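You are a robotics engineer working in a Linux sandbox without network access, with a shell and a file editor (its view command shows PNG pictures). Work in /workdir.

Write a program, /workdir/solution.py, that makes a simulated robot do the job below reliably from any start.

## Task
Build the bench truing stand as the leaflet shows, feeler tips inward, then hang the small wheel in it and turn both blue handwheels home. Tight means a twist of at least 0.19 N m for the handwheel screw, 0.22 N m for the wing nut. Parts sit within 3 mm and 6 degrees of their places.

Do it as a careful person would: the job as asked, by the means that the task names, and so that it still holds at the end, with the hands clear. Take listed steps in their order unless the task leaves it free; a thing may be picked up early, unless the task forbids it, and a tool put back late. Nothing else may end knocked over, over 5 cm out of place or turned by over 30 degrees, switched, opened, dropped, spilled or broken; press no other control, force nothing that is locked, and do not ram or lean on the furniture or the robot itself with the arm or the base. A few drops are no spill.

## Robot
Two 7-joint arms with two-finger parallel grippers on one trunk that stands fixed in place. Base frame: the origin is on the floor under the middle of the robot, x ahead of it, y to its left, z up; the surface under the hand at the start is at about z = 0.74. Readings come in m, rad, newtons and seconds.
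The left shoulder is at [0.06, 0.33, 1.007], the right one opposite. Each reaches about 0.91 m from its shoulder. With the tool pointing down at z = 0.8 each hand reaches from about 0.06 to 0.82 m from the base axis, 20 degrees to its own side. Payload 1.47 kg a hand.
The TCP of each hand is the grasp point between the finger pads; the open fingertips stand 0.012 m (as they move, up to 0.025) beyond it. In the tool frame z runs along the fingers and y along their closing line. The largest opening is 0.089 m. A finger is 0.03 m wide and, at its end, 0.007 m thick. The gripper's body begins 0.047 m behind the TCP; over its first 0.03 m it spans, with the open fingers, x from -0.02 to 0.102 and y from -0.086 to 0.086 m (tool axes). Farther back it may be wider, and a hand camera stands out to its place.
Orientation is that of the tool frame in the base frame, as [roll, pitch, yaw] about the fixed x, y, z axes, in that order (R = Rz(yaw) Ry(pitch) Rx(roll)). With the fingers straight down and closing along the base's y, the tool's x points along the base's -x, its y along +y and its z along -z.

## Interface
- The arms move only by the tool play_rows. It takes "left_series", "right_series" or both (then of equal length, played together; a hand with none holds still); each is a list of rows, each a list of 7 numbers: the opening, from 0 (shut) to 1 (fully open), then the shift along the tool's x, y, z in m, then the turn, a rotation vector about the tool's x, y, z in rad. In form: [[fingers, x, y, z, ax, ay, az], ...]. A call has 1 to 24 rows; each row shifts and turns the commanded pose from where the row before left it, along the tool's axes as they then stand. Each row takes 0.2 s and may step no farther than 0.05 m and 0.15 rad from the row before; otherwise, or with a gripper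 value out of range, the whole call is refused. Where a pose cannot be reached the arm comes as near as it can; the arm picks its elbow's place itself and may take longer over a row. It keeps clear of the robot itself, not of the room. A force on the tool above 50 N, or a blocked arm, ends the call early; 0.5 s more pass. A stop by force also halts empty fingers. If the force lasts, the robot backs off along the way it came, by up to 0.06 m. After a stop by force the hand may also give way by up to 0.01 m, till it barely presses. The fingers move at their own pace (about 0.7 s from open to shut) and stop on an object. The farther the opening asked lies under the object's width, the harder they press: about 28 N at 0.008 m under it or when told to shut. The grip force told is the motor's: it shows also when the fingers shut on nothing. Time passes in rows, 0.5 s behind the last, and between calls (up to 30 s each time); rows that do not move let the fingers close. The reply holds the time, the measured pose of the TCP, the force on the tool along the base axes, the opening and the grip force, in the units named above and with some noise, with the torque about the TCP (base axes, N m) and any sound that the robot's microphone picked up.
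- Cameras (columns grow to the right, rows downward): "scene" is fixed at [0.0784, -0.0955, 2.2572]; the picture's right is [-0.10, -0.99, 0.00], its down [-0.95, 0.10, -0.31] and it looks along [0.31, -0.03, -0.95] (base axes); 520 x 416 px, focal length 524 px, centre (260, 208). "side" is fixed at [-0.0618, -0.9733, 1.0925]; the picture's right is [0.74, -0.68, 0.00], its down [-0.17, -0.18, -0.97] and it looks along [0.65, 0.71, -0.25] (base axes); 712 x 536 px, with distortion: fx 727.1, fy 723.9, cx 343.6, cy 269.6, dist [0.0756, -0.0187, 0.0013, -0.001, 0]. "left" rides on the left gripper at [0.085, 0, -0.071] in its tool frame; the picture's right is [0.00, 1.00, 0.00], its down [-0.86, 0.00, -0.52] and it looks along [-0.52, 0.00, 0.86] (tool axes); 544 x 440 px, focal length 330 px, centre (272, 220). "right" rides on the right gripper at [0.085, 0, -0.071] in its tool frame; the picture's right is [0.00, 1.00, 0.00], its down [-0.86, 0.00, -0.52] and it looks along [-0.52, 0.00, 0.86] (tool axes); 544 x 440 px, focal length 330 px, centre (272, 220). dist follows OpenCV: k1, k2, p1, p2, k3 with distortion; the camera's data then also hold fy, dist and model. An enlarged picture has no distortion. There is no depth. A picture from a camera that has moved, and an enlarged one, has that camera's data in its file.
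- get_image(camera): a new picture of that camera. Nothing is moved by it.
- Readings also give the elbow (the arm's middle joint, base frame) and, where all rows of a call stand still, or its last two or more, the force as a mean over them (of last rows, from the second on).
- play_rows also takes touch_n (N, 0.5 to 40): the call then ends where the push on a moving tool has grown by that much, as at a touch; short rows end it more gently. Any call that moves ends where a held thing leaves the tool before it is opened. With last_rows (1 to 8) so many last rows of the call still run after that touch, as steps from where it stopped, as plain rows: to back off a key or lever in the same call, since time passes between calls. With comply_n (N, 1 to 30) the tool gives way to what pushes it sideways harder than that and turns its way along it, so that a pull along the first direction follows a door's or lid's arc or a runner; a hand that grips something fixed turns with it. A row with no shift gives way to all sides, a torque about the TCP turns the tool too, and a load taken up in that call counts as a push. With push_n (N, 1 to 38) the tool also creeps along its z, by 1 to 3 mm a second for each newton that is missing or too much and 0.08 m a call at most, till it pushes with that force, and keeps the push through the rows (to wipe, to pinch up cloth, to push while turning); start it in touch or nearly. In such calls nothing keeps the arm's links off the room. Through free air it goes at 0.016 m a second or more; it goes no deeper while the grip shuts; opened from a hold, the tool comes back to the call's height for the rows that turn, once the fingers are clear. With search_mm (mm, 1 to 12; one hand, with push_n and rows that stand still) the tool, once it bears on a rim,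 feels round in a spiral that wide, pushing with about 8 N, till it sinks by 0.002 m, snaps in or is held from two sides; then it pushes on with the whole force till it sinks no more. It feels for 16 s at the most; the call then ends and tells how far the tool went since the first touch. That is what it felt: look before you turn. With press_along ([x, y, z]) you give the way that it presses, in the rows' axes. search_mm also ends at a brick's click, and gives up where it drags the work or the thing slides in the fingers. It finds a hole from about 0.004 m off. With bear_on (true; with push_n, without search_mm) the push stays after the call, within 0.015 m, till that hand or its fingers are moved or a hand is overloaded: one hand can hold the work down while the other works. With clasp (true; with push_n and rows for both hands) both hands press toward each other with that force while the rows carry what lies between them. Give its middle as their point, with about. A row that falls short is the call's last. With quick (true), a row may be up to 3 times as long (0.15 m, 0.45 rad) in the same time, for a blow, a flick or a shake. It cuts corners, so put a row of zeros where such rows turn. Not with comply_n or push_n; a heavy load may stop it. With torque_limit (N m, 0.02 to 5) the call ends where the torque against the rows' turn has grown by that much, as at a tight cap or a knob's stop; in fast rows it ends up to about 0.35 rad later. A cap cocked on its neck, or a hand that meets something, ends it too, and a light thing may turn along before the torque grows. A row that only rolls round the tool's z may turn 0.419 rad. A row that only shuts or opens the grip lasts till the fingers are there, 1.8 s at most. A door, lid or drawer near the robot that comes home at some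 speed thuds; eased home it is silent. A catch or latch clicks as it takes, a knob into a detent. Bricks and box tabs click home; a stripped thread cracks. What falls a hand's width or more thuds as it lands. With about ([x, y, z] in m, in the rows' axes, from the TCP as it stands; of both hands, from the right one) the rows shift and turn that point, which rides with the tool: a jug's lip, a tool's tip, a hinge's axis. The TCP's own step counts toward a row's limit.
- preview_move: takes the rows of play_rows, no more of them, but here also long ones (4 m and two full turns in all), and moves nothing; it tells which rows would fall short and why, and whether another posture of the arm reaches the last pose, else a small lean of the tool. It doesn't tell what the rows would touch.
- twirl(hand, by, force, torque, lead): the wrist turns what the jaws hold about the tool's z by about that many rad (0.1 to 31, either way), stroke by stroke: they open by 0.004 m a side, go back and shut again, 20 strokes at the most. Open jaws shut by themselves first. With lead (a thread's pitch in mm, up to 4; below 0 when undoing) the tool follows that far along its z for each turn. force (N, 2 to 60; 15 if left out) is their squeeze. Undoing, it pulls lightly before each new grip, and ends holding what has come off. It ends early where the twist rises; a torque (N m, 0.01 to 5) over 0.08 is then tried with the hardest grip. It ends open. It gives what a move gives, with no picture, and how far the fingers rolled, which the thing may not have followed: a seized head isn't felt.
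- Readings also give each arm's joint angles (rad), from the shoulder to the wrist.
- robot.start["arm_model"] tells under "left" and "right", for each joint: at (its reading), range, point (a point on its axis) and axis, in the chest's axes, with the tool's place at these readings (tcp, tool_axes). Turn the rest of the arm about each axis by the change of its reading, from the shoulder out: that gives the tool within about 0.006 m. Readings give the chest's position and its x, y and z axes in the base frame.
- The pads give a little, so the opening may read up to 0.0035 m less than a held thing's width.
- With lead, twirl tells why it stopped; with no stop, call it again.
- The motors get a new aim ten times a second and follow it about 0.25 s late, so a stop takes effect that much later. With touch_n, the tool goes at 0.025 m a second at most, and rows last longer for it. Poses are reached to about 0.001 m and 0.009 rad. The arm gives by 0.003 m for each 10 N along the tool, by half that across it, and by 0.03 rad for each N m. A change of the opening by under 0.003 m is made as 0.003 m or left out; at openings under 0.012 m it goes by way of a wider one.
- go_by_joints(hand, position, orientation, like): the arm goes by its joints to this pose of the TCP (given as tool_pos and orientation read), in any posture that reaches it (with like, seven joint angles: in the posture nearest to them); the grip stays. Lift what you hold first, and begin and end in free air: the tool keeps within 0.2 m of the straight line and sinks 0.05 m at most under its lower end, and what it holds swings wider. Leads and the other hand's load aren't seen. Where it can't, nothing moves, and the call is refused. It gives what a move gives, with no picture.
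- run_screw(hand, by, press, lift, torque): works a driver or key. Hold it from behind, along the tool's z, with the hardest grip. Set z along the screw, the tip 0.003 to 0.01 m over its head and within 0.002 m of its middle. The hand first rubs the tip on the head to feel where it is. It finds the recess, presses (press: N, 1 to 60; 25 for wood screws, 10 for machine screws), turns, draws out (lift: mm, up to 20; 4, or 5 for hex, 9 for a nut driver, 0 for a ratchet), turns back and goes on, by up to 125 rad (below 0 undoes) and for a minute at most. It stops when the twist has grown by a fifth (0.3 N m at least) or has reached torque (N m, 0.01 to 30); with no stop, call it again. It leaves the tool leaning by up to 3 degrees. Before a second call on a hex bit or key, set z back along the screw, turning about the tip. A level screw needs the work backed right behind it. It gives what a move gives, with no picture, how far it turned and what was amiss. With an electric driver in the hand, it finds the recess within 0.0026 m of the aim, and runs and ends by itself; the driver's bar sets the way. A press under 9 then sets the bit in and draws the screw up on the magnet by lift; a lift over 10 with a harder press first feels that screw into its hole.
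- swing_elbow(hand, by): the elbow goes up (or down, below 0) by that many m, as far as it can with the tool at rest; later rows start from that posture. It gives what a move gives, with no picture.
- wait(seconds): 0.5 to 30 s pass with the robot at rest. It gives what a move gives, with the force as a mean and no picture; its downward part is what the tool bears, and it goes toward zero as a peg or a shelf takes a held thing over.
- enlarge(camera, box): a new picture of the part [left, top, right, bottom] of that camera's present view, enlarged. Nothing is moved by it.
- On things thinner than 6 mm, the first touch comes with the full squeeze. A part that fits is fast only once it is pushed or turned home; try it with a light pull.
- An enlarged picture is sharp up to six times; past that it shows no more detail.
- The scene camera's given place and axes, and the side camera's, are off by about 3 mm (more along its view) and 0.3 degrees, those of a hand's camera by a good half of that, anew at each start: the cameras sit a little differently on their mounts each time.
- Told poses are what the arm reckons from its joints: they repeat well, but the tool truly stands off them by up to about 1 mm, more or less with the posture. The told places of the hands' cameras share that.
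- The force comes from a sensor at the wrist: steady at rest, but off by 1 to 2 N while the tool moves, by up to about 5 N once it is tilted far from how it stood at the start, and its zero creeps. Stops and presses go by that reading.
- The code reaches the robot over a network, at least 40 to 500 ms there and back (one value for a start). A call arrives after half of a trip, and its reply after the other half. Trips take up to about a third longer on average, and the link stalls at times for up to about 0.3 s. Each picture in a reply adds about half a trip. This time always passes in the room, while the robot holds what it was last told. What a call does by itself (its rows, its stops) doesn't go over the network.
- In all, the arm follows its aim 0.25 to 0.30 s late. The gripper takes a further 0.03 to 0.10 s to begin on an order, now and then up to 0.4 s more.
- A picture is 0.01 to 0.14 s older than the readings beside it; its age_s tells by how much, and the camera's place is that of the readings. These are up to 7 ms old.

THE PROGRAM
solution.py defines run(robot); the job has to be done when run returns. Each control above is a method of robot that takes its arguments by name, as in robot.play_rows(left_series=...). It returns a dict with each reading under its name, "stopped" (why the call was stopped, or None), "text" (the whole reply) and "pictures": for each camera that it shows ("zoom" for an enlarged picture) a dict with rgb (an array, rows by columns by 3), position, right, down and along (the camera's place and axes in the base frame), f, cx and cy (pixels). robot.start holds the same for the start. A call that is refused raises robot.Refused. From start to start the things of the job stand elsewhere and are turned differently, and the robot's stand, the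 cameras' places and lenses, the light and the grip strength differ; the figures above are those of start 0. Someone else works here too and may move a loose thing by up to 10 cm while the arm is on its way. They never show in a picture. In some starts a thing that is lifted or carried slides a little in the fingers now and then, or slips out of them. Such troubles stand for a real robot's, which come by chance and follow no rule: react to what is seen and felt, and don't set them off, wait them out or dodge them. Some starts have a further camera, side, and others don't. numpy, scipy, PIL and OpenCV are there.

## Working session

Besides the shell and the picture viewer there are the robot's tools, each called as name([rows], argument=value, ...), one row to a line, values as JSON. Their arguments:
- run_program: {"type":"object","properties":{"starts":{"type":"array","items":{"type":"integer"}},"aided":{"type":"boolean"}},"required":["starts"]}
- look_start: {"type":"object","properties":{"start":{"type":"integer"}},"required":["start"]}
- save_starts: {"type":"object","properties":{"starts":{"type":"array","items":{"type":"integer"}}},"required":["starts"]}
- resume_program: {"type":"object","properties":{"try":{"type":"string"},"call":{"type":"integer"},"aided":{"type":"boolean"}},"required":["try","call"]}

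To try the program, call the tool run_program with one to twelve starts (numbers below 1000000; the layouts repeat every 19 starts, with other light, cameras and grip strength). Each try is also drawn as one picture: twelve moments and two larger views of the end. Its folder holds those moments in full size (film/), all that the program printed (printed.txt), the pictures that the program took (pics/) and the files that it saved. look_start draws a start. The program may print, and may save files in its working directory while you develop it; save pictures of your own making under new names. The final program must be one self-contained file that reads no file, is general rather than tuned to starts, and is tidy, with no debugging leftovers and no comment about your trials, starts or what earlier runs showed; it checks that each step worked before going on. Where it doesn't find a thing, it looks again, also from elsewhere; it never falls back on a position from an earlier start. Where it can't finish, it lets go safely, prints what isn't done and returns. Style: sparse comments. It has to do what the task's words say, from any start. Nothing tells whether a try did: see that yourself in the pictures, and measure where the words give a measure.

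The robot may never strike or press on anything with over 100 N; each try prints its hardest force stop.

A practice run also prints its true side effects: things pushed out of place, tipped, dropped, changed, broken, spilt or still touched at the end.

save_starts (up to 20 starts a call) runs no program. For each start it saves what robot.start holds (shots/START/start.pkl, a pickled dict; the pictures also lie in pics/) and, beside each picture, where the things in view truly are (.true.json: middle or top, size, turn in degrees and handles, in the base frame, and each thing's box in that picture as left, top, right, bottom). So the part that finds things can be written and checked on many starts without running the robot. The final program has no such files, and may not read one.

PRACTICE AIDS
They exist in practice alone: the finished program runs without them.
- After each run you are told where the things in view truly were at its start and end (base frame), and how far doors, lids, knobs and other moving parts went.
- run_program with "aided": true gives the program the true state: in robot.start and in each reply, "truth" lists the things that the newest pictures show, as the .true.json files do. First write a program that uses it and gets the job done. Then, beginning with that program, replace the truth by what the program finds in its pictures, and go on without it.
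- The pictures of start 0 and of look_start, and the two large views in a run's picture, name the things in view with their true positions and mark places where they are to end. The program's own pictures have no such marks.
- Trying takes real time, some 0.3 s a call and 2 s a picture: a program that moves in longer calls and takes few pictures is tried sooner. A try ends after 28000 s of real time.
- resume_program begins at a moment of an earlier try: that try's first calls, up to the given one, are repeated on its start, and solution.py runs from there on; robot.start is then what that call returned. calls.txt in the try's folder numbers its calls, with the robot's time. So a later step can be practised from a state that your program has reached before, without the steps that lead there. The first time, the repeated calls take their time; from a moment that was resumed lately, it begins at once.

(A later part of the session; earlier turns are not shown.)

```bash
cd /workdir; cat src/i_job.py
```

```text
# ---------------------------------------------------------------- looking round

UNSEEN = np.array([block(150, 1200, -1200, 1200, 0, 970), block(560, 1200, -1200, 1200, 0, 1020),
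                   block(720, 1200, -1200, 1200, 0, 2000)])
ROUNDS = [[((400, -500), (400, -480)), ((470, 30), (490, 0)), ((520, 270), (580, 290)), ((410, 420), (410, 390)),
           ((540, -200), (600, -240)), ((420, -270), (400, -290)), ((560, -450), (620, -460))],
          [((480, -580), (520, -480)), ((450, -100), (480, -260)), ((560, -320), (700, -330)),
           ((450, 160), (480, 330)), ((520, 520), (580, 440))]]


class Scouting:
    """Moves the arms about the bench and finds things with their cameras."""

    def __init__(self, robot):
        readings = dict(robot.start)
        self.arms = [Arm(robot, side, readings) for side in ('left', 'right')]
        self.bench = Bench()

    def other(self, arm):
        return self.arms[arm is self.arms[0]]

    def obstacles(self, arm):
        return np.concatenate([self.bench.hull(*(a.held for a in self.arms)), self.other(arm).hull])

    def park(self, arm):
        if not arm.parked:
            arm.travel(arm.berth, self.obstacles(arm))
            arm.parked = True

    def go(self, arm, goal, gap=None):
        self.park(self.other(arm))
        arm.parked = False
        arm.travel(goal, self.obstacles(arm), gap)

    def overview(self, stations):
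        """Pictures of the bench from high above, each with the arm that took it."""
        pictures = []
        for eye, target in stations:
            arm, eye = self.arms[eye[1] < 0], np.r_[eye, 1200.0]
            arm = self.other(arm) if arm.held else arm
            goal = aimed(eye, (*target, TABLE), eye - arm.chain.shoulder)
            try:
                if self.bench.all(BASE) and self.bench.all(LEAFLET):
                    self.go(arm, goal, WIDEST)
                else:
                    arm.travel(goal, np.concatenate([UNSEEN, self.other(arm).hull]), WIDEST)
            except Trouble:
                continue
            pictures.append((arm, arm.picture()))
        return pictures

    def seat_cameras(self, views):
        mounts = adjust(self.bench.things, views, {arm.side: MOUNT for arm in self.arms})
        for arm in self.arms:
            arm.mount = mounts[arm.side]

    def take_stock(self):
        bench, pictures = self.bench, [(arm, arm.lens) for arm in self.arms]
        for stations in ROUNDS:
            pictures += self.overview(stations)
            for arm in self.arms:
                arm.white, arm.mount = white_of([p for a, p in pictures if a is arm]), MOUNT
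            views = [arm.view(p) for arm, p in pictures]
            self.seat_cameras(views)
            bench.find_large(views)
            views = [arm.view(p) for arm, p in pictures]
            self.seat_cameras(views)
            bench.find_rest(views)
            bench.find_back(views)
            missing = [kind.name for kind, count in KIT.items() if len(bench.all(kind)) < count]
            note('stock', missing, bench.back, [(t.kind.name[:3], *t.middle.round().astype(int).tolist()) for t in bench.things])
            if not missing:
                return
        if not bench.all(BASE):
            raise Trouble('the base is nowhere to be seen')

    def spy(self, point, radius):
        """Views of the surroundings of a point, from one side after another."""
        point = np.r_[point[:2], TABLE + 10]
        for aside in (-50, 0), (10, 110), (10, -110), (-170, 0):
            for rise, arm in itertools.product((0, 90, 180), sorted(self.arms, key=lambda a: norm(a.chain.shoulder - point))):
                eye = point + (*aside, min(270 + 1.6 * radius, 450) + rise)
                goal = aimed(eye, point, eye - arm.chain.shoulder)[None]
                if not arm.held and np.isfinite(arm.chain.solve(goal)[1][0]) and arm.clearance(goal, WIDEST, self.bench.hull())[0] > 25:
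                    try:
                        self.go(arm, goal[0], WIDEST)
                    except Trouble:
                        continue
                    yield arm.look(point, 125 + radius)
                    break

    def relocate(self, arm, thing):
        """Looks closely at where the thing should be; tells whether it is there."""
        kind, bench = thing.kind, self.bench
        view = arm.look(thing.middle, kind.shape.radius + 12)
        support, T = bench.refine(kind, in_phase(kind, thing.pose, [view], bench.shapes(thing)), [view], thing)
        note('relocate', kind.name, support, (kind.nearest(T, thing.pose) - thing.pose)[:3, 3], np.degrees(apart(kind.nearest(T, thing.pose), thing.pose)[1]),
             show=(view, [(kind.shape, T)]))
        if support < 0.4:
            found = bench.search(kind, [view], thing, around=thing.middle, span=kind.shape.radius, least=0.3)
            if not found:
                return False
            support, T = bench.refine(kind, in_phase(kind, found[0], [view], bench.shapes(thing)), [view], thing)
            note('searched', support, (T - thing.pose)[:3, 3], show=(view, [(kind.shape, T)]))
            if support < 0.4:
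                return False
            if kind is FEELER and T[2, 2] > 0.9:
                T = min((T @ spin for spin in spins(4)), key=lambda U: apart(U, thing.pose)[1])
        thing.pose = T if kind.round else kind.nearest(T, thing.pose)
        return True

    def review(self, stations):
        """Looks over the bench again, and searches for whatever is no longer where it was."""
        bench, views = self.bench, [arm.view(p) for arm, p in self.overview(stations)]
        for thing in [t for t in bench.things if t.seat is None and t.kind in KIT and t.kind is not LEAFLET]:
            kind = thing.kind
            if thing in [arm.held for arm in self.arms] or thing.known and kind.shape.radius < 38:
                continue
            support = bench.refine(kind, thing.pose, views, thing)[0] if thing.known else 0.0
            if support < 0.35:
                found = bench.search(kind, views, thing, least=max(support + 0.1, 0.55 if kind is WASHER else 0.35))
                note('review', kind.name, support, [apply(T, kind.shape.middle).round() for T in found])
                if found:
                    bench.place(thing, found[0])

    def seek(self, thing):
        """Finds a thing that is not where it was thought to be."""
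        kind, bench, last, views = thing.kind, self.bench, thing.middle, []
        thing.known = False
        for view in self.spy(last, kind.shape.radius):
            views.append(view)
            found = (kind is not WASHER and bench.search(kind, views, thing, least=0.42)
                     or bench.search(kind, views[-1:], thing, around=last, span=130, least=0.55 if kind is WASHER else 0.42))
            note('seek', kind.name, last.round(), [(apply(T, kind.shape.middle).round(), T[2, :3]) for T in found], show=(view, [(kind.shape, T) for T in found]))
            if found:
                return bench.place(thing, found[0])
        for stations in ROUNDS:
            self.review(stations)
            if thing.known:
                return None
        raise Trouble(f'the {kind.name} is nowhere to be seen')


# ---------------------------------------------------------------- handling

STAND_SEEN = 0.25


class Handling(Scouting):
    """Takes things and sets them down."""

    def pick(self, thing, take):
        """Takes the thing and lifts it; False if it turns out to lie otherwise than planned for."""
        arm, grip, kind, before = take.arm, take.grip, thing.kind, thing.kind.plain(thing.pose)
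        self.go(arm, take.hover, grip.width + grip.slack)
        thing.known = self.relocate(arm, thing)
        after = kind.nearest(kind.plain(thing.pose), before)
        tool, fixed = after @ inv(before) @ take.tool, self.bench.hull(thing)
        if not thing.known or not kind.alike(after, before, 8, 0.2) or arm.clearance(tool[None], arm.opening, fixed)[0] < 0:
            return False
        arm.move(moved(tool, (grip.depth + 6) * take.back), 15)
        arm.settle(arm.aim, 0.6)
        low = 0 < bottom(tool @ hand_hull(grip.width)) - apply(thing.pose, kind.shape.corners)[:, 2].min() < 1.8
        if arm.touch(tool, 4) and apart(arm.pose, tool)[0] > 2:
            note('blocked', (arm.pose - tool)[:3, 3])
            thing.missed.append((grip.width, grip.depth))
            arm.move(take.hover, 15)
            return False
        arm.settle(tool)
        if low and kind is not BAR:
            arm.touch(moved(tool, -4.5 * Z), 2, 0.8)
            note('floor', (arm.pose - tool)[:3, 3], arm.force)
        arm.set_gap(max(grip.width - 10, 0))
        note('gripped', kind.name, arm.gap, (arm.pose - tool)[:3, 3], arm.force)
        held = -min(4, 0.7 * grip.width) < arm.gap - grip.width < 2.5
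        if held and kind is FEELER and not self.see_tip(arm, thing):
            thing.pose, held = thing.pose @ turn(Z, PI), False
        thing.missed = [] if held else thing.missed + [(grip.width, grip.depth)]
        if not held:
            arm.set_gap(grip.width + grip.slack)
            arm.move(take.hover, 15)
            return False
        arm.take(thing)
        arm.grip[1, 3] = inv(grip.pose)[1, 3]
        arm.move(moved(arm.aim, kind.lift * Z), 10)
        return True

    def see_tip(self, arm, thing):
        """Tells by its red face whether the gripped feeler's tip points as thought."""
        view = arm.look(apply(thing.pose, 50 * Z), 30)
        side = np.sign(apply(inv(thing.pose), view.eye)[0])
        red = share_of('red', view, apply(thing.pose, [(side * 4.8, y, 61) for y in (-1, 0, 1)]))
        note('tip', side, red, show=(view, [(FEELER.shape, thing.pose)]))
        return (red > 0.5) != (side > 0)

    def see_held(self, arm, view):
        """Sees how the held thing sits in the fingers; it may have slid or swung."""
        thing, kind = arm.held, arm.held.kind
        others, pads = self.bench.shapes(thing), view.tool @ shift(z=tip(arm.gap) - 6)
        reaches, T = (3, 2, 1.2, 0.8, 0.5, 0.4), in_phase(kind, view.tool @ arm.grip, [view], others)
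        slips = [np.eye(4), *(shift(x, 0, z) for x, z in ((0, 5), (0, 10), (5, 0), (-5, 0))),
                 *(turn(Y, a) for a in (-0.5, -0.3, -0.15, 0.15, 0.3, 0.5)), *(turn(X, a) for a in (-0.25, 0.25))]
        firm = fit_kind(kind, [T], [view], (1.5, 0.5, 0.2, 0.006, 0.006, 0.015), others, reaches, pads)
        slid = fit_kind(kind, [pads @ slip @ inv(pads) @ T for slip in slips], [view],
                        (1.5, 0.5, 1.0, 0.03, 0.05, 0.03), others, reaches, pads)
        T, support = slid if slid[1] > firm[1] + 0.1 else firm
        change = inv(pads) @ kind.nearest(T, view.tool @ arm.grip) @ inv(view.tool @ arm.grip) @ pads
        note('held', firm[1], slid[1], change[:3, 3], np.degrees(rotvec(change)))
        thing.pose = kind.nearest(T, view.tool @ arm.grip)
        arm.grip = inv(view.tool) @ thing.pose
        return support

    def see_stand(self, view, point):
        """Fits the base and what is mounted on it to a close view; gives how well they fit."""
        bench, mounted = self.bench, [t for t in self.bench.things if t.seat is not None]
        parts = [(BASE.shape, np.eye(4)), *POST_SHAPES, *((t.kind.shape, t.seat) for t in mounted)]
        B = level(*bench.base.pose[:2, 3], TABLE, yaw_of(bench.base.pose[:3, 0]))

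        def fitted(T, reaches):
            return fit(parts, level(*T[:2, 3], TABLE, yaw_of(T[:3, 0])), [view], (2, 2, 0.7, 0.001, 0.001, 0.004),
                       bench.shapes(bench.base, *mounted), reaches, pose(point))

        tries = [fitted(moved(B, np.r_[d, 0]), (3, 2, 1.2, 0.8)) for d in ((0, 0), *circle(4, 6))]
        T, support = fitted(max(tries, key=lambda c: c[1] + 0.04 * (c is tries[0]))[0], (1.5, 1.2, 0.8, 0.6, 0.5, 0.4))
        note('stand', support, apply(T @ inv(B), point) - point, np.degrees(rotvec(T @ inv(B)))[2])
        if support > STAND_SEEN:
            bench.move_stand(T)
        return support

    def release(self, stance):
        arm = stance.arm
        if arm.held:
            arm.held.pose, arm.held = arm.pose @ arm.grip, None
        arm.set_gap(stance.grip.width + stance.grip.slack)
        arm.play(arm.line(moved(arm.aim, HOVER * stance.back), 12))

    def set_down(self, thing, put, place):
        arm, kind = put.arm, thing.kind
        self.go(arm, moved(put.tool, kind.lift * Z))
        view = arm.look(apply(arm.pose @ arm.grip, kind.shape.middle), kind.shape.radius + 25)
        self.see_held(arm, view)
        wanted = put.tool @ inv(put.grip.pose)
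        wanted = kind.nearest(wanted, put.tool @ arm.grip)

        def posed(share):
            tool = turned(put.tool, share * rotvec(wanted @ inv(put.tool @ arm.grip)), put.tool[:3, 3])
            T = tool @ arm.grip
            drop = apply(wanted, kind.shape.corners)[:, 2].min() - apply(T, kind.shape.corners)[:, 2].min()
            return moved(tool, np.r_[(apply(wanted, kind.centre) - apply(T, kind.centre))[:2], drop])

        tools = np.array([posed(share) for share in (1, 0.7, 0.4, 0)])
        free = arm.clearance(tools, arm.gap + put.grip.slack, self.bench.hull(thing))
        tool = tools[np.argmax(np.minimum(free, -0.5))]
        if kind.stored and kind.alike(place, thing.home, 3, 0.1):
            arm.settle(moved(tool, kind.lift * Z))
            if arm.touch(moved(tool, 4 * Z), 2.5, 3):
                arm.feel(-Z, 4, 4)
        else:
            arm.move(moved(tool, 7 * Z), 12)
        met = arm.touch(moved(arm.aim, ((tool - arm.aim)[2, 3] - 2.5) * Z), 2.5, 1.2)
        note('set down', met, free, (arm.pose - tool)[:3, 3], arm.force, show=(view, [(kind.shape, thing.pose)]))
        self.release(put)
        thing.pose = place
        thing.known = self.relocate(arm, thing)

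    def put_aside(self, arm):
        """Sets the held thing down wherever its present seat in the fingers allows."""
        thing, kind = arm.held, arm.held.kind
        grip, places = Grip(inv(arm.grip), arm.width, 0, 0, False, 10), [thing.home, *rest_places(self.bench, thing)]
        puts = Options(arm, kind, places, self.bench.hull(thing), kind.lift * Z, sway=kind.sway, grips=[grip])
        n = puts.cost[:, 0].argmin()
        if not np.isfinite(puts.cost[n, 0]):
            raise Trouble(f'there is no place to set the {kind.name} down')
        self.set_down(thing, puts.stance(n, 0), places[n])


# ---------------------------------------------------------------- the job

class Job(Handling):
    def __init__(self, robot):
        super().__init__(robot)
        self.sites = sites()

    def ends(self, site, thing):
        """Each arm's options for holding the thing at the site."""
        B, kind = self.bench.base.pose, site.kind
        if kind is NUT:
            return [Spin(arm, kind, B @ site.seat, self.bench.hull(thing)) for arm in self.arms]
        way, use = (site.entry + 10) * B[:3, :3] @ site.axis, [g.mounts for g in kind.grips]
        ends = [Options(arm, kind, [B @ site.seat], self.bench.hull(thing), way, use) for arm in self.arms]
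        for options in ends:
            sight = apply(B @ site.seat, site.focus) - (options.tools @ MOUNT)[..., :3, 3]
            options.all += 3 * (1 - np.abs(sight @ unit(way)) / np.linalg.norm(sight, axis=-1)) * site.axis[2]
        return ends

    def choose(self, site):
        """The thing to fetch for a site, the options for mounting it, and the next carry."""
        kind, bench, goal = site.kind, self.bench, (self.bench.base.pose @ site.seat)[:3, 3]
        if not bench.loose(kind):
            bench.things.append(Thing(kind, pose(goal)))
            bench.things[-1].known = False
        for thing in bench.loose(kind):
            if not thing.known:
                self.seek(thing)
        for thing in sorted(bench.loose(kind), key=lambda t: norm(t.middle - goal) - 500 * (apart(t.pose, t.home)[0] > 15)):
            ends = self.ends(site, thing)
            carry = plan(self.arms, bench, thing, np.array([o.cost[0] for o in ends]))
            if carry:
                return thing, ends, carry
        raise Trouble(f'no hand can bring the {kind.name} to its place')

    def fetch(self, site):
        """Takes a thing in a grip that suits the site; gives the stance for mounting it."""
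        for _ in range(10):
            thing, ends, (take, put, place) = self.choose(site)
            note('plan', thing.kind.name, take.arm.side, thing.kind.grips.index(take.grip), put is None)
            if self.pick(thing, take):
                if put is None:
                    return ends[self.arms.index(take.arm)].stance(0, thing.kind.grips.index(take.grip))
                self.set_down(thing, put, place)
        raise Trouble(f'the {site.kind.name} cannot be taken')

    def line_up(self, site, arm, seat, height):
        """Brings the held thing before its site by sight; gives the tool's pose with the thing at its seat."""
        bench = self.bench
        for _ in range(5):
            before = bench.base.pose @ seat @ inv(arm.grip)
            axis = bench.base.pose[:3, :3] @ site.axis
            self.go(arm, moved(before, (height + 6.5) * axis))
            point = apply(arm.pose @ arm.grip, site.focus)
            view = arm.look(point, site.span)
            self.see_held(arm, view)
            if self.see_stand(view, point) < STAND_SEEN:
                self.review(ROUNDS[0][1:5])
            tool = bench.base.pose @ seat @ inv(arm.grip)
            note('aim', (tool - before)[:3, 3], show=(view, bench.shapes()))
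            if arm.clearance(tool[None], arm.gap + 4, bench.hull(arm.held))[0] < -1.5:
                break
            if not arm.parked and np.all(np.less(apart(before, tool), (5, 0.06))):
                arm.move(moved(tool, height * axis), 10)
                arm.settle(moved(tool, height * axis), 0.3)
                return tool
        raise Trouble(f'the {site.kind.name} cannot be lined up with its place')

    def insert(self, site, arm, seat):
        """Lines the held thing up and slides it in as far as it goes."""
        def left():
            return np.dot((arm.pose - tool)[:3, 3], axis)

        def push():
            arm.touch(moved(arm.aim, -(left() + site.beyond) * axis), 3, 1.5)

        for _ in range(3):
            tool = self.line_up(site, arm, seat, site.entry + 2.5)
            axis = self.bench.base.pose[:3, :3] @ site.axis
            push()
            note('in', left(), (arm.pose - tool)[:3, 3], arm.force)
            if left() > site.entry - 4:
                arm.feel(-axis, 5, 4)
                note('felt', left(), (arm.pose - tool)[:3, 3], arm.force)
            if 2.5 < left() < site.entry - 4:
                arm.wiggle(-axis, (tool @ arm.grip)[:3, 3], 0.04)
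                push()
                note('wiggled', left(), (arm.pose - tool)[:3, 3], arm.force)
            if left() < 4.5:
                return
            arm.move(moved(arm.aim, (site.entry + 6 - left()) * axis), 5)
        raise Trouble(f'the {site.kind.name} does not go in')

    def start_nut(self, site, arm, seat):
        """Sets the held nut on its stud and gives it a first half turn; gives the tool's pose at the stud's top."""
        for attempt in range(5):
            tool = self.line_up(site, arm, seat, 3.5)
            arm.touch(moved(tool, -5 * Z), 2.5, 1.0)
            if attempt and (tool - arm.pose)[2, 3] < 1.2:
                arm.feel(-Z, 4)
            arm.roll(PI, 0.2, push_n=4, torque_limit=0.15)
            note('started', (arm.pose - tool)[:3, 3], arm.force, arm.twist)
            if (tool - arm.pose)[2, 3] > 1.0 and arm.twist < 0.1 and arm.holds_back(Z):
                return tool
            arm.roll(-(rotvec(inv(tool) @ arm.aim)[2] + 1) % (2 * PI) - 2 * PI + 1)
            arm.move(moved(arm.aim, 9 * Z), 2)
        raise Trouble('the wing nut does not take the thread')

    def regrip(self, arm, start, stroke):
        """Lets go, rolls back to the start of the stroke and takes hold again; gives the idle twist."""
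        grip, clear = arm.held.kind.grips[0], arm.held.kind.thread.clear
        gap, high = grip.width + grip.slack, start @ shift(z=-clear)
        arm.play([arm.aim, *([arm.aim @ shift(z=-clear / 2), arm.aim @ shift(z=-clear)] if clear else [])], gap)
        arm.aim, idle = arm.pose, arm.twist
        path = [high @ turn(Z, a) for a in np.linspace(stroke, 0, int(stroke / 0.41) + 2)]
        path += [high, start @ shift(z=-clear / 2), start, start, start] if clear else [start, start]
        if arm.play(path, [gap] * (len(path) - 1) + [max(grip.width - 14, 0)]) or not -3 < arm.gap - grip.width < 3:
            raise Trouble(f'the {arm.held.kind.name} is not where it was')
        return idle

    def run_home(self, arm, top, stroke, roll, idle=0.0):
        """Turns the held thing, which is on its thread, till it is tight.

        `top` is the tool's pose at the thread's beginning and a stroke's start, `roll` how far it has come from that.
        """
        thread, axis = arm.held.kind.thread, top[:3, 2]
        start, taken, snug = pose(arm.pose[:3, 3], top[:3, :3]), arm.pose, 0
        for _ in range(90):
            if roll > stroke - 0.04:
                chord = (arm.pose - taken)[:3, 3]
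                off = (taken - start)[:3, 3] + (chord + np.cross(axis, chord) / np.tan(stroke / 2)) / 2
                start = moved(start, np.clip(off - axis * (off @ axis), -1, 1))
                roll, idle, taken = 0.0, self.regrip(arm, start, stroke), arm.pose
            left = thread.travel - (start - top)[:3, 3] @ axis
            if snug:
                came, stopped = arm.roll(0.05, 0.03)
            else:
                near = left < 1.5 + thread.lead * stroke / (2 * PI)
                came, stopped = arm.roll(stroke - roll, 0.15 if near else 0.4, thread.lead, torque_limit=0.13)
            roll, start = roll + came, moved(start, thread.lead * came / (2 * PI) * axis)
            note('stroke', roll, left, (inv(start) @ arm.pose)[:3, 3], arm.force @ start[:3, :3], '%.3f' % (arm.twist - idle), arm.gap, bool(stopped))
            if arm.twist - idle > thread.twist:
                if left > 3.5:
                    break
                return
            snug = 3 if stopped or arm.twist - idle > 0.12 else max(snug - 1, 0)
        raise Trouble(f'the {arm.held.kind.name} does not come tight')

    def see_mounted(self, arm, site, guesses=()):
        """Gives the pose in which the site's thing is seen, or None if it is not at its seat."""
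        bench, thing, kind, seat = self.bench, site.thing, site.kind, site.thing.seat
        thing.pose, thing.seat, thing.known = bench.base.pose @ seat, None, True
        point = apply(thing.pose, site.focus) + 10 * Z
        view = arm.look(point, site.span)
        self.see_stand(view, point)
        thing.pose, thing.seat, others = bench.base.pose @ seat, seat, bench.shapes(thing)
        T = in_phase(kind, thing.pose, [view], others)
        T, support = fit_kind(kind, [T, *(T @ guess for guess in guesses)], [view], (3, 3, 3, 0.03, 0.03, 0.1),
                              others, (3, 2, 1.3, 0.9, 0.6))
        aside = norm(np.cross(apply(T, kind.shape.middle) - thing.middle, unit(thing.middle - view.eye)))
        note('mounted', support, aside, (T - thing.pose)[:3, 3], np.degrees(apart(kind.nearest(T, thing.pose), thing.pose)[1]), show=(view, others + [(kind.shape, T)]))
        return T if support > site.seen and aside < site.play else None

    def lose(self, site):
        site.thing.seat, site.thing.known, site.thing = None, False, None
        raise Trouble(f'the {site.kind.name} is not at its place')

    def tamp(self, stance, tool):
        """Presses a washer that has caught on its stud down with the fingertips."""
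        arm = stance.arm
        arm.move(moved(tool, 18 * Z), 10, 13)
        arm.settle(arm.aim)
        arm.touch(moved(tool, -1.5 * Z), 4, 1.5)
        note('tamped', (arm.pose - tool)[:3, 3], arm.force)
        arm.move(moved(tool, 18 * Z), 10)
        self.release(stance)

    def tighten(self, site):
        """Takes hold of a thing that is on its thread or in its bore, and turns it home."""
        thing, kind, bench, grip = site.thing, site.kind, self.bench, site.kind.grips[0]
        spin = min((Spin(arm, kind, bench.base.pose @ site.seat, bench.hull(thing)) for arm in self.arms),
                   key=lambda s: s.least)
        if not np.isfinite(spin.least):
            raise Trouble(f'no hand has room to turn the {kind.name}')
        arm, stance = spin.arm, spin.stance()
        note('spin', arm.side, spin.least, spin.stroke)
        self.go(arm, stance.hover, grip.width + grip.slack)
        guesses = [turn(Z, a) @ shift(z=z) for a in np.arange(12) * PI / 12 for z in (-5, 0, 5)] if kind is NUT else ()
        T = self.see_mounted(arm, site, guesses)
        if T is None:
            self.lose(site)
        top = frame((bench.base.pose @ site.seat @ grip.pose)[:3, 3], stance.tool[:3, 2], stance.tool[:3, 0])
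        sunk = np.clip((T @ grip.pose - top)[:3, 3] @ top[:3, 2], -5, kind.thread.travel)
        roll = rotvec(inv(top) @ T @ grip.pose)[2] % PI * (kind is NUT)
        tool = top @ turn(Z, roll) @ shift(z=sunk)
        arm.move(tool @ shift(z=-14), 12)
        arm.settle(arm.aim)
        arm.touch(tool, 4)
        arm.settle(tool)
        idle = arm.twist
        arm.set_gap(max(grip.width - 14, 0))
        note('gripped', arm.gap, sunk, roll, (inv(tool) @ arm.pose)[:3, 3], arm.force @ top[:3, :3], arm.twist - idle, arm.joints)
        if not -3 < arm.gap - grip.width < 3:
            raise Trouble(f'the {kind.name} is not between the fingers')
        arm.take(thing)
        if sunk < 2:
            roll += arm.roll(min(spin.stroke - roll, PI), 0.2, push_n=4, torque_limit=0.15)[0]
            note('started', roll, (inv(top) @ arm.pose)[:3, 3], arm.force @ top[:3, :3], arm.twist - idle, arm.joints)
        self.run_home(arm, top, spin.stroke, roll, idle)
        self.leave_tight(site, stance)

    def leave_tight(self, site, stance):
        held = inv(self.bench.base.pose) @ stance.arm.pose @ stance.arm.grip
        self.release(stance)
        site.thing.seat = frame(site.seat[:3, 3] - site.kind.thread.travel * site.axis, site.seat[:3, 2], held[:3, 0])
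        self.bench.move_stand(self.bench.base.pose)
        site.done = True

    def mount(self, site):
        stance, bench, kind = self.fetch(site), self.bench, site.kind
        arm, thing = stance.arm, stance.arm.held
        seat = kind.nearest(inv(bench.base.pose) @ stance.tool @ inv(stance.grip.pose),
                            inv(bench.base.pose) @ stance.tool @ arm.grip)
        try:
            if kind is NUT:
                top = self.start_nut(site, arm, seat)
                site.thing, thing.seat = thing, moved(seat, -6 * Z)
                self.run_home(arm, top, PI, PI)
                return self.leave_tight(site, stance)
            self.insert(site, arm, seat)
        except Slipped:
            if site.thing or norm((thing.pose - bench.base.pose @ seat)[:3, 3]) > site.entry + 12:
                raise
        tool = arm.pose
        self.release(stance)
        site.thing, thing.seat = thing, moved(seat, -site.drop * Z)
        if kind.thread:
            return self.tighten(site)
        T = self.see_mounted(arm, site)
        if T is None and kind is WASHER:
            self.tamp(stance, pose((bench.base.pose @ seat @ inv(arm.grip))[:3, 3], tool[:3, :3]))
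            T = self.see_mounted(arm, site)
        if T is None:
            self.lose(site)
        if kind is WASHER:
            sight = unit(T[:3, 3] - (arm.pose @ arm.mount)[:3, 3])
            off = (T - thing.pose)[:3, 3] - sight * (T - thing.pose)[2, 3] / sight[2]
            thing.seat = moved(thing.seat, np.clip(off, -0.8, 0.8) @ bench.base.pose[:3, :3])
        site.done = True

    def recover(self):
        """Empties the hands after a step has gone wrong."""
        for arm in self.arms:
            arm.aim = arm.pose
            if arm.held and arm.held.seat is None:
                self.put_aside(arm)
            elif arm.held or arm.gap < 10:
                arm.held = None
                arm.set_gap(arm.gap + 11)

    def work(self):
        if not self.bench.things:
            self.take_stock()
        for site in self.sites:
            if not site.done:
                checkpoint(self, site)
            for attempt in itertools.count(1):
                if site.done:
                    break
                try:
                    self.recover()
                    (self.tighten if site.thing else self.mount)(site)
                except Trouble as trouble:
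                    note('TROUBLE', trouble)
                    checkpoint(self, 'trouble')
                    if attempt == 6:
                        raise

    def withdraw(self):
        """Ends with empty hands, clear of the work."""
        for arm in sorted(self.arms, key=lambda a: a.parked):
            with suppress(Trouble):
                self.recover()
            with suppress(Trouble):
                if arm.held:
                    arm.touch(moved(arm.aim, (TABLE - arm.aim[2, 3]) * Z), 3, 5)
                    self.release(Stance(arm, Grip(arm.grip, arm.gap, 0, 0, False, 12), arm.aim, Z))
            with suppress(Trouble):
                self.park(arm)


def run(robot):
    job = Job(robot)
    try:
        job.work()
    except Trouble as trouble:
        print(f'Stopped: {trouble}.')
    finally:
        job.withdraw()
    undone = Counter(site.kind.name for site in job.sites if not site.done)
    print('Not done: ' + ', '.join(f'{n} x {name}' for name, n in undone.items()) if undone else
          'The stand is built, the wheel hangs in it and both handwheels are home.')
```

```bash
cd /workdir; cat src/f_arm.py src/g_bench.py
```

```text
# ---------------------------------------------------------------- the arms

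def link_hull(points):
    """Boxes round the forearm and the wrist."""
    a, b = points[:, [3, 5]], points[:, [5, 6]]
    z = (b - a) / np.linalg.norm(b - a, axis=2, keepdims=True)
    x = np.cross(z, Z) + 1e-6
    x /= np.linalg.norm(x, axis=2, keepdims=True)
    hull = np.tile(np.eye(4), (len(points), 2, 1, 1))
    hull[:, :, :3] = np.stack([70 * x, 50 * np.cross(z, x), (b - a) / 2 + 40 * z, (a + b) / 2], 3)
    return hull


def aimed(eye, target, up):
    """The tool pose whose camera stands at `eye` and looks at `target`."""
    along = np.asarray(target, float) - eye
    return frame(eye, along, np.cross(along, up)) @ inv(MOUNT)


class Arm:
    def __init__(self, robot, side, readings):
        self.robot, self.side, self.readings = robot, side, readings
        chest = pose(1000 * np.array(readings['chest position']), np.array(readings['chest axes']).T)
        self.chain = Chain(readings['arm_model'][side], chest)
        self.lens, self.bias = robot.start['pictures'][side], np.zeros(3)
        self.bias = (camera_of(self.lens) - self.pose @ MOUNT)[:3, 3]
        self.aim, self.opening = self.pose, self.gap
        self.mount, self.white = MOUNT, np.ones(3)
        self.held, self.grip, self.width = None, np.eye(4), 0.0
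        outward = np.sign(self.chain.shoulder[1])
        self.berth = frame((330, 500 * outward, 1110), -Z, (1, outward, 0))
        self.parked = False

    def read(self, name):
        return np.array(self.readings[f'{self.side}_{name}'], float)

    @property
    def pose(self):
        R = Rotation.from_euler('xyz', self.read('orientation')).as_matrix()
        return pose(1000 * self.read('tool_pos') + self.bias, R)

    @property
    def gap(self):
        return 1000 * float(self.read('finger_gap'))

    @property
    def joints(self):
        return self.read('joint angles')

    @property
    def force(self):
        return self.read('wrist_force')

    @property
    def twist(self):
        return -float(self.read('moment') @ self.pose[:3, 2])

    @property
    def hull(self):
        points = self.chain.forward(self.joints[None])[2]
        return np.concatenate([self.pose @ hand_hull(self.gap), link_hull(points)[0]])

    def call(self, name, **arguments):
        try:
            reply = getattr(self.robot, name)(**arguments)
        except self.robot.Refused as refusal:
            raise Trouble(f'the robot refused a move ({refusal})')
        self.readings.update(reply)
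        return reply

    def rows(self, path, gaps):
        steps = [inv(a) @ b for a, b in zip([self.aim, *path], path)]
        return [[float(np.clip(g / WIDEST, 0, 1)), *(s[:3, 3] / 1000).tolist(), *rotvec(s).tolist()]
                for s, g in zip(steps, gaps)]

    def play(self, path, gap=None, **options):
        """One row for each pose; gives the reason if the arm stopped early."""
        gaps = np.broadcast_to(self.opening if gap is None else gap, len(path))
        for i in range(0, len(path), 24):
            part = path[i:i + 24]
            stopped = self.call('play_rows', **{self.side + '_series': self.rows(part, gaps[i:])}, **options)['stopped']
            self.opening = float(gaps[i + len(part) - 1])
            off, twist = apart(part[-1], self.pose)
            self.aim = self.pose if stopped or 'push_n' in options or off > 2 or twist > 0.03 else part[-1]
            self.check_hold()
            if stopped:
                return stopped
        return None

    def take(self, thing):
        self.held, self.grip, self.width = thing, inv(self.pose) @ thing.pose, self.gap

    def check_hold(self):
        thing = self.held
        if thing and self.opening < self.width - 1 and self.gap < 0.65 * self.opening + 0.35 * self.width:
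            self.held = None
            if thing.seat is None:
                thing.pose, thing.known = self.pose @ self.grip, False
            raise Slipped(f'the {thing.kind.name} has left the fingers')

    def line(self, goal, pace=30.0, spin=0.14, start=None):
        start = self.aim if start is None else start
        off, twist = apart(start, goal)
        n = int(max(off / pace, 1.05 * twist / spin)) + 1
        return list(glide(start, goal, np.arange(1, n + 1) / n))

    def move(self, goal, pace=30.0, gap=None):
        self.follow(self.line(goal, pace), gap)

    def follow(self, path, gap=None):
        """A long way is played in two calls, so that its drift is taken out before the end."""
        for part in (path[:-3], path[-3:]) if len(path) > 6 and apart(self.aim, path[-1])[0] > 150 else (path,):
            stopped = self.play(part, gap)
            if stopped or apart(self.pose, part[-1])[0] > 15:
                raise Trouble(f'the {self.side} arm did not arrive ({stopped})')

    def touch(self, goal, force=3.0, pace=2.0):
        """Creeps toward the goal; tells whether it met something, twice at the same place."""
        for attempt in range(5):
            before = self.pose
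            if not self.play(self.line(goal, pace, 0.03), touch_n=force):
                return False
            if attempt and apart(before, self.pose)[0] < 0.6:
                break
        return True

    def feel(self, along, force=6.0, width=2.5):
        """Feels round for a hole and presses into it."""
        self.play([self.aim] * 2, push_n=force, search_mm=width, press_along=(along @ self.aim[:3, :3]).tolist())

    def wiggle(self, along, point, swing, force=4.0):
        """Presses while it turns to and fro round that line."""
        path = [turned(self.aim, along * swing * np.sin(a), point) for a in np.linspace(0, 2 * PI, 17)[1:]]
        self.play(path, push_n=force, press_along=(along @ self.aim[:3, :3]).tolist())

    def roll(self, by, step=0.4, lead=0.0, **options):
        """Turns about the tool's z, following a thread of that lead; gives how far it came and why it stopped."""
        start, angles = self.aim, np.linspace(0, by, int(abs(by) / step) + 2)[1:]
        stopped = self.play([start @ turn(Z, a) @ shift(z=lead * a / (2 * PI)) for a in angles], **options)
        return by / 2 + wrap(rotvec(inv(start) @ self.pose)[2] - by / 2), stopped

    def holds_back(self, along):
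        """Tells by a light pull whether the held thing is fast."""
        start = self.pose
        return self.touch(moved(self.aim, 4 * along), 2.5, 0.7) and apart(start, self.pose)[0] < 2.5

    def set_gap(self, gap):
        self.play([self.aim], gap)

    def settle(self, goal, within=0.4):
        """Goes to the goal and takes out what the joints lag behind."""
        for _ in range(3):
            off, twist = apart(self.pose, goal)
            if off < within and twist < 0.006:
                break
            self.aim = self.pose
            self.move(goal, 10)

    def clearance(self, tools, gap, fixed, load=(), points=None):
        """The room left round the hand and what it carries, for each tool pose."""
        hull = np.concatenate([hand_hull(gap), load]) if len(load) else hand_hull(gap)
        moving = tools[:, None] @ hull
        if points is not None:
            moving = np.concatenate([moving, link_hull(points)], 1)
        return room(moving, fixed).min(1)

    def reaches(self, path):
        few = [path[i] for i in np.unique(np.linspace(0, len(path) - 1, 12).round().astype(int))]
        rows = self.rows(few, [self.opening] * len(few))
        try:
            return 'fall short' not in self.robot.preview_move(**{self.side + '_series': rows})['text']
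        except self.robot.Refused:
            return False

    def exits(self, T, room_at):
        """Short lists of poses that lead away from T: upward, toward the shoulder, or toward the bench's edge."""
        inward = unit((self.chain.shoulder - T[:3, 3]) * (1, 1, 0))
        exits = [[h * Z] for h in (45, 90, 140, 200, 270, 350)] + [[-100 * X, h * Z - 100 * X] for h in (150, 280)]
        exits += [[h * Z, (h + 0.6 * d) * Z + d * inward] for h in (45, 110, 200) for d in (90, 180)]
        exits += [[-d * T[:3, 2], h * Z - d * T[:3, 2]] for d in (50,) for h in (120, 250) if T[2, 2] > -0.9]
        last = np.array([moved(T, e[-1]) for e in exits])
        good = np.isfinite(self.chain.solve(last)[1]) & (room_at(last) > 8) & (last[:, 2, 3] < 1300)
        return [[], *([moved(T, d) for d in e] for e, ok in zip(exits, good) if ok)]

    def route(self, goal, fixed, gap, strict):
        """Free paths to the goal, the best first; if `strict`, only those that end in the arm's usual posture."""
        def room_at(tools, points=None):
            return self.clearance(tools, gap, fixed, self.grip @ self.held.kind.hull if self.held else (), points)

        ends = np.array([self.aim, goal])
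        Q = self.chain.solve(glide(*ends, np.linspace(0, 1, 15)))[0]
        laps = round((Q[-1, 6] - np.unwrap([self.joints[6], *Q[:, 6]])[-1]) / (2 * PI)) * strict
        given, legs = room_at(ends) - 1.0, {}

        def leg(A, B):
            key = A.tobytes() + B.tobytes()
            if key not in legs:
                off, twist = apart(A, B)
                extra = laps * (twist > 1e-3)
                n = int(max(off / 8, (twist + 2 * PI * abs(extra)) / 0.07)) + 1
                path = glide(A, B, np.arange(1, n + 1) / n, extra)
                far = np.linalg.norm((path[:, None, :3, 3] - ends[:, :3, 3]) * (1, 1, 0.15), axis=2)
                legs[key] = path, (given + 0.15 * np.maximum(far - 20, 0)).min(1), room_at(path)
            return legs[key]

        ways = [[self.aim, *a, *b[::-1], goal] for a, b in itertools.product(*(self.exits(T, room_at) for T in ends))]
        ways.sort(key=lambda way: sum(apart(A, B)[0] + 20 for A, B in zip(way, way[1:])))
        tracked = 0
        for wanted, way in itertools.product((20.0, 8.0, 4.0), ways):
            pairs = sorted(zip(way, way[1:]), key=lambda pair: apart(*pair)[0])
            if all(np.all(leg(*pair)[2] >= np.minimum(wanted, leg(*pair)[1])) for pair in pairs) and tracked < 60:
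                parts = [leg(A, B) for A, B in zip(way, way[1:])]
                path, need = (np.concatenate([part[k] for part in parts]) for k in (0, 1))
                joints, tracked = self.chain.track(self.joints, path), tracked + 1
                if len(joints) == len(path) and not (strict and np.abs(joints[-1] - Q[-1])[[2, 4, 6]].max() > 1.5):
                    free = room_at(path, self.chain.forward(joints)[2])
                    if np.all(free >= np.minimum(wanted, need)):
                        yield path, free, np.cumsum([len(part[0]) for part in parts]) - 1

    def pass_to(self, goal, fixed, gap, strict):
        """Goes round the fixed boxes to the goal, slower where they are near; tells whether it found a way."""
        for path, free, corners in itertools.islice(self.route(goal, fixed, max(gap, self.gap), strict), 6):
            pace = np.clip(12 + free, 14, 36 if self.held else 44)
            rows, last = [], self.aim
            for i, T in enumerate(path[:-1]):
                off, twist = apart(last, path[i + 1])
                if off > pace[i] or twist > 0.14 or i in corners:
                    rows.append(T)
                    last = T
            if self.reaches([*rows, goal]):
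                self.follow([*rows, goal], gap)
                return True
        return False

    def unwind(self, fixed):
        """Withdraws in any posture, and there goes back to the usual one."""
        for back, up in itertools.product((0, 60), (40, 100)):
            high = pose(self.berth[:3, 3] + (back, 0, up), self.aim[:3, :3])
            if max(apart(self.aim, high)) < 1 or self.pass_to(high, fixed, self.opening, False):
                self.call('go_by_joints', hand=self.side, position=(self.berth[:3, 3] / 1000).tolist(),
                          orientation=Rotation.from_matrix(self.berth[:3, :3]).as_euler('xyz').tolist(),
                          like=self.chain.solve(self.berth[None])[0][0].tolist())
                self.aim = self.pose
                return

    def travel(self, goal, fixed, gap=None):
        if max(apart(self.aim, goal)) < 0.01:
            return
        gap = self.opening if gap is None else gap
        if np.all(np.less(apart(self.aim, goal), (40, 0.3))) and self.pass_to(goal, fixed, gap, False):
            return
        if abs(self.joints[2]) > 0.45:
            self.call('swing_elbow', hand=self.side, by=0.3)
            note('elbow', self.joints)
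        if not self.pass_to(goal, fixed, gap, True):
            note('unwind', self.joints)
            self.unwind(fixed)
            if not self.pass_to(goal, fixed, gap, True) and not self.pass_to(goal, fixed, gap, False):
                raise Trouble(f'the {self.side} arm finds no free way')

    def picture(self):
        return self.robot.get_image(camera=self.side)['pictures'][self.side]

    def view(self, picture, gap=None):
        return View(picture, self.side, self.mount, self.white, self.gap if gap is None else gap)

    def look(self, point=None, span=0.0):
        """A picture; with a point, enlarged so that it shows about `span` round it."""
        if point is None:
            return self.view(self.picture())
        q, lens = apply(inv(self.pose @ self.mount), point), self.lens
        size, scale = np.array(lens['rgb'].shape[1::-1]), lens['f'] / max(q[2], 1)
        half = size / 2 * np.clip(2 * span * scale / size[1], 1 / 6, 1)
        middle = np.clip((lens['cx'], lens['cy']) + scale * q[:2], half, size - half)
        part = np.r_[middle - half, middle + half].round().astype(int).tolist()
        return self.view(self.robot.enlarge(camera=self.side, box=part)['pictures']['zoom'])
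# ---------------------------------------------------------------- what is on the bench

class Thing:
    """`seat` is its pose on the base once it is mounted, `home` where it was first seen."""

    def __init__(self, kind, T):
        self.kind, self.pose, self.home, self.seat, self.known = kind, T, T, None, True
        self.missed = []

    @property
    def middle(self):
        return apply(self.pose, self.kind.shape.middle)


class Bench:
    """The things that have been seen, and how they are found in pictures."""

    def __init__(self):
        self.things, self.back = [], 720.0

    def all(self, kind):
        return [t for t in self.things if t.kind is kind]

    def loose(self, kind):
        return [t for t in self.all(kind) if t.seat is None]

    @property
    def base(self):
        return self.all(BASE)[0]

    def move_stand(self, T):
        self.base.pose = T
        for thing in self.things:
            if thing.seat is not None:
                thing.pose = T @ thing.seat

    def shapes(self, *but):
        return [(t.kind.shape, t.pose) for t in self.things if t.known and t not in but]

    def hull(self, *but):
        """Boxes round the things, the bench top, and the unseen space behind the bench."""
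        return np.concatenate([*(t.pose @ t.kind.hull for t in self.things if t.known and t not in but),
                               [block(150, 1500, -1500, 1500, 0, TABLE), block(self.back, 1500, -1500, 1500, 0, 2500)]])

    def ground(self, p, *but):
        """The height of the highest level face under a point."""
        boxes = self.hull(*but)
        tops = boxes[:, 2, 3] + np.abs(boxes[:, 2, :3]).sum(1)
        local = np.linalg.solve(boxes[:, :3, :3], (np.c_[np.tile(p[:2], (len(boxes), 1)), boxes[:, 2, 3]]
                                                   - boxes[:, :3, 3])[..., None])[..., 0]
        wide = np.linalg.norm(boxes[:, :2, :3], axis=1)
        under = (np.abs(local).max(1) < 1) & (tops < p[2]) & (np.sort(wide, 1)[:, 1] > 8)
        return tops[under].max(initial=TABLE)

    def rested(self, kind, T, *but):
        """The rest that is nearest to this pose, if one is near."""
        middle, best = apply(T, kind.shape.middle), (1.0, None)
        floors = TABLE, self.ground(np.r_[middle[:2], apply(T, kind.shape.corners)[:, 2].min() + 5], *but)
        for rest, twin, floor in itertools.product(kind.rests, kind.twins, floors):
            up = (T @ twin)[:3, :3] @ rest[2, :3]
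            rise = floor + apply(rest, kind.shape.middle)[2] - middle[2]
            misfit = np.hypot(angle(up, Z) / 0.2, rise / 6)
            if misfit < best[0]:
                best = misfit, moved(turned(T, unit(np.cross(up, Z)) * angle(up, Z), middle), rise * Z)
        return best[1]

    def refine(self, kind, T, views, *but, first=4.0):
        """Fits a guess to the pictures, lying flat on its support if they allow that."""
        middle, others = apply(T, kind.shape.middle), self.shapes(*but)
        views = [v for v in views if v.shows(middle, -0.6 * kind.shape.radius)]
        tilt, reaches, best = min(0.2, 4 / kind.shape.radius), np.geomspace(first, 0.7, 5), []
        for spread in (10, 10, 0.1, 0.002, 0.002, 0.3), (10, 10, 3, tilt, tilt, 0.3), (5, 5, 0.1, 0.002, 0.002, 0.2):
            flat = spread[2] < 1
            guess = self.rested(kind, T, *but) if flat else T
            if guess is not None and (flat or kind.grips or not best):
                T, support = fit_kind(kind, [guess], views, spread, others, reaches[2 * bool(best):])
                best.append((support + 0.08 * flat, support, T))
        return max(best, key=lambda c: c[0])[1:]

    def seeds(self, kind, views, free, height):
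        """Places worth a closer search, each with the views that show most of it."""
        patches = sorted(((share, p, v) for v, view in enumerate(views)
                          for share, p in blobs(kind, view, free[v], TABLE + height)), key=lambda c: -c[0])
        groups = []
        for _, p, v in patches:
            if 180 < p[0] < 950 and all(norm(p - base.middle) < 700 for base in self.all(BASE)):
                near = [g for g in groups if norm(g[0][0] - p) < 0.7 * kind.shape.radius + 8]
                if near:
                    near[0].append((p, v))
                else:
                    groups.append([(p, v)])
        return [seed for group in groups for seed in group[:2]]

    def search(self, kind, views, *but, count=1, around=None, span=None, rests=None, yaws=None, least=0.35):
        """Poses at which the pictures show things of this kind, apart from the known ones; the clearest first."""
        rests, radius = rests or kind.rests, kind.shape.radius
        free = [open_part(view, self.shapes(*but), kind.shape.colour) for view in views]
        if around is None:
            seeds = self.seeds(kind, views, free, apply(rests[0], kind.shape.core)[2])
        else:
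            seeds = [(around, v) for v, view in enumerate(views) if view.shows(around, -0.5 * span)]
        guesses, tried, found, best = [], [], [], []
        span = span or 0.7 * radius + 6

        def floor(p):
            return self.ground(np.r_[p[:2], TABLE + 35], *but) if kind.grips else TABLE

        for p, v in seeds:
            near = p + span * np.array(list(itertools.product(np.linspace(-1, 1, 7), np.linspace(-1, 1, 7), [0])))
            levels = {round(floor(q)) for q in near}
            for z in levels:
                swept = sweep(kind, views[v], free[v], np.r_[p[:2], z], rests, span, yaws, count + 1)
                guesses += [(score, T) for score, T in swept if abs(floor(apply(T, kind.centre)) - z) < 7]
        for _, T in sorted(guesses, key=lambda c: -c[0]):
            if len(tried) < 3 + 3 * count and not any(kind.alike(T, U, 0.15 * radius + 2, 0.2) for U in tried):
                tried.append(T)
                found.append(self.refine(kind, T, views, *but, first=max(4, radius / 12)))
        for support, T in sorted(found, key=lambda c: -c[0] - 0.5 * coverage(kind.shape, c[1], views, free)):
            if len(best) < count and not any(kind.alike(T, U, 0.9 * radius, 4) for U in best):
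                support, T = max((support, T), self.refine(kind, T, views, *but, first=max(3, radius / 15)),
                                 key=lambda c: c[0])
                best += [T] * int(support > least)
        return best

    def add(self, kind, views, **how):
        missing = KIT[kind] - len(self.all(kind))
        for T in self.search(kind, views, count=missing, **how) if missing else ():
            self.things.append(Thing(kind, T))
            self.place(self.things[-1], T)

    def place(self, thing, T):
        """Notes where a thing has been found, and so where that is which lies on it or under it."""
        kind, before = thing.kind, thing.pose
        if kind is BASE:
            self.move_stand(T)
        if kind is TRAY:
            for other in self.loose(WASHER) + self.loose(FEELER):
                if np.all(np.abs(apply(inv(before), other.home[:3, 3])[:2]) < (110, 57)):
                    other.pose = T @ inv(before) @ other.pose if apart(other.pose, other.home)[0] < 5 else other.pose
                    other.home = T @ inv(before) @ other.home
        if kind in HOLDERS and abs(T[2, 2]) < 0.1 and abs(T[2, 3] - TABLE - kind.rests[0][2, 3]) < 3:
            self.things = [t for t in self.things
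                           if t.kind is not HOLDERS[kind] or norm((t.pose - thing.home)[:2, 3]) > 20]
            self.things.append(Thing(HOLDERS[kind], level(*T[:2, 3], TABLE, yaw_of(T[:3, 2]))))
            thing.home = T
        thing.pose, thing.known = T, True

    def find_back(self, views):
        """The bench's back edge: the first long line across the pictures behind the farthest thing."""
        least = max([t.pose[0, 3] + (185 if t.kind is LEAFLET else 55) for t in self.things] + [720])
        xs, ys = least + np.arange(-16, 120, 2.0), np.arange(-600, 500, 5.0)
        points, steps = np.dstack([*np.meshgrid(xs, ys), np.full((len(ys), len(xs)), TABLE)]), []
        for view in views:
            uv = view.project(points)
            shown = (view.inside(uv, 2) * sample(open_part(view, self.shapes(), 'paper'), uv) > 0.9).all(1)
            light = np.log(sample(view.image, uv)[shown].sum(2) + 20)
            steps += list(np.abs(light[:, 3:] - light[:, :-3]))
        lines = np.flatnonzero(np.median(steps, 0) > 0.08) if len(steps) > 30 else []
        self.back = max(least, xs[lines[0]]) if len(lines) else least

    def find_large(self, views):
        self.add(BASE, views)
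        for base in self.all(BASE):
            self.add(LEAFLET, views, around=base.middle + 140 * X, span=90, yaws=rad(np.arange(-12, 13, 3)))
        for kind in TRAY, BAR, UPRIGHT:
            self.add(kind, views, rests=kind.rests[:1])

    def look_over(self, tray, views):
        """Finds the feelers in the tray's cups and the washers on its pegs."""
        def redness(T):
            return max(share_of('red', view, apply(T, np.outer((35, 45, 55), Z))) for view in views)

        def vacant(T):
            return all(norm((t.pose - T)[:2, 3]) > 15 for t in self.all(FEELER) + self.all(WASHER))

        cups = [level(x, y, 10, PI) for x, y in CUPS]
        tray.pose = max(tray.pose @ spins(2), key=lambda T: sum(redness(T @ cup) for cup in cups))
        self.things += [Thing(FEELER, T) for T in tray.pose @ cups if redness(T) > 0.6 and vacant(T)]
        pegs = [T for T in (tray.pose @ shift(x, y, 18) for x, y in PEGS) if vacant(T)]
        fits = sorted((self.refine(WASHER, T, views) for T in pegs), key=lambda c: -c[0])
        note('pegs', np.array([c[0] for c in fits]))
        self.things += [Thing(WASHER, T) for support, T in fits[:KIT[WASHER] - len(self.all(WASHER))] if support > 0.45]

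    def find_rest(self, views):
        for tray in self.all(TRAY):
            self.look_over(tray, views)
        for kind in UPRIGHT, WHEEL, SCREW, FEELER:
            self.add(kind, views, rests=kind.rests[:1])
        self.add(NUT, views, rests=NUT.rests[:4])
```

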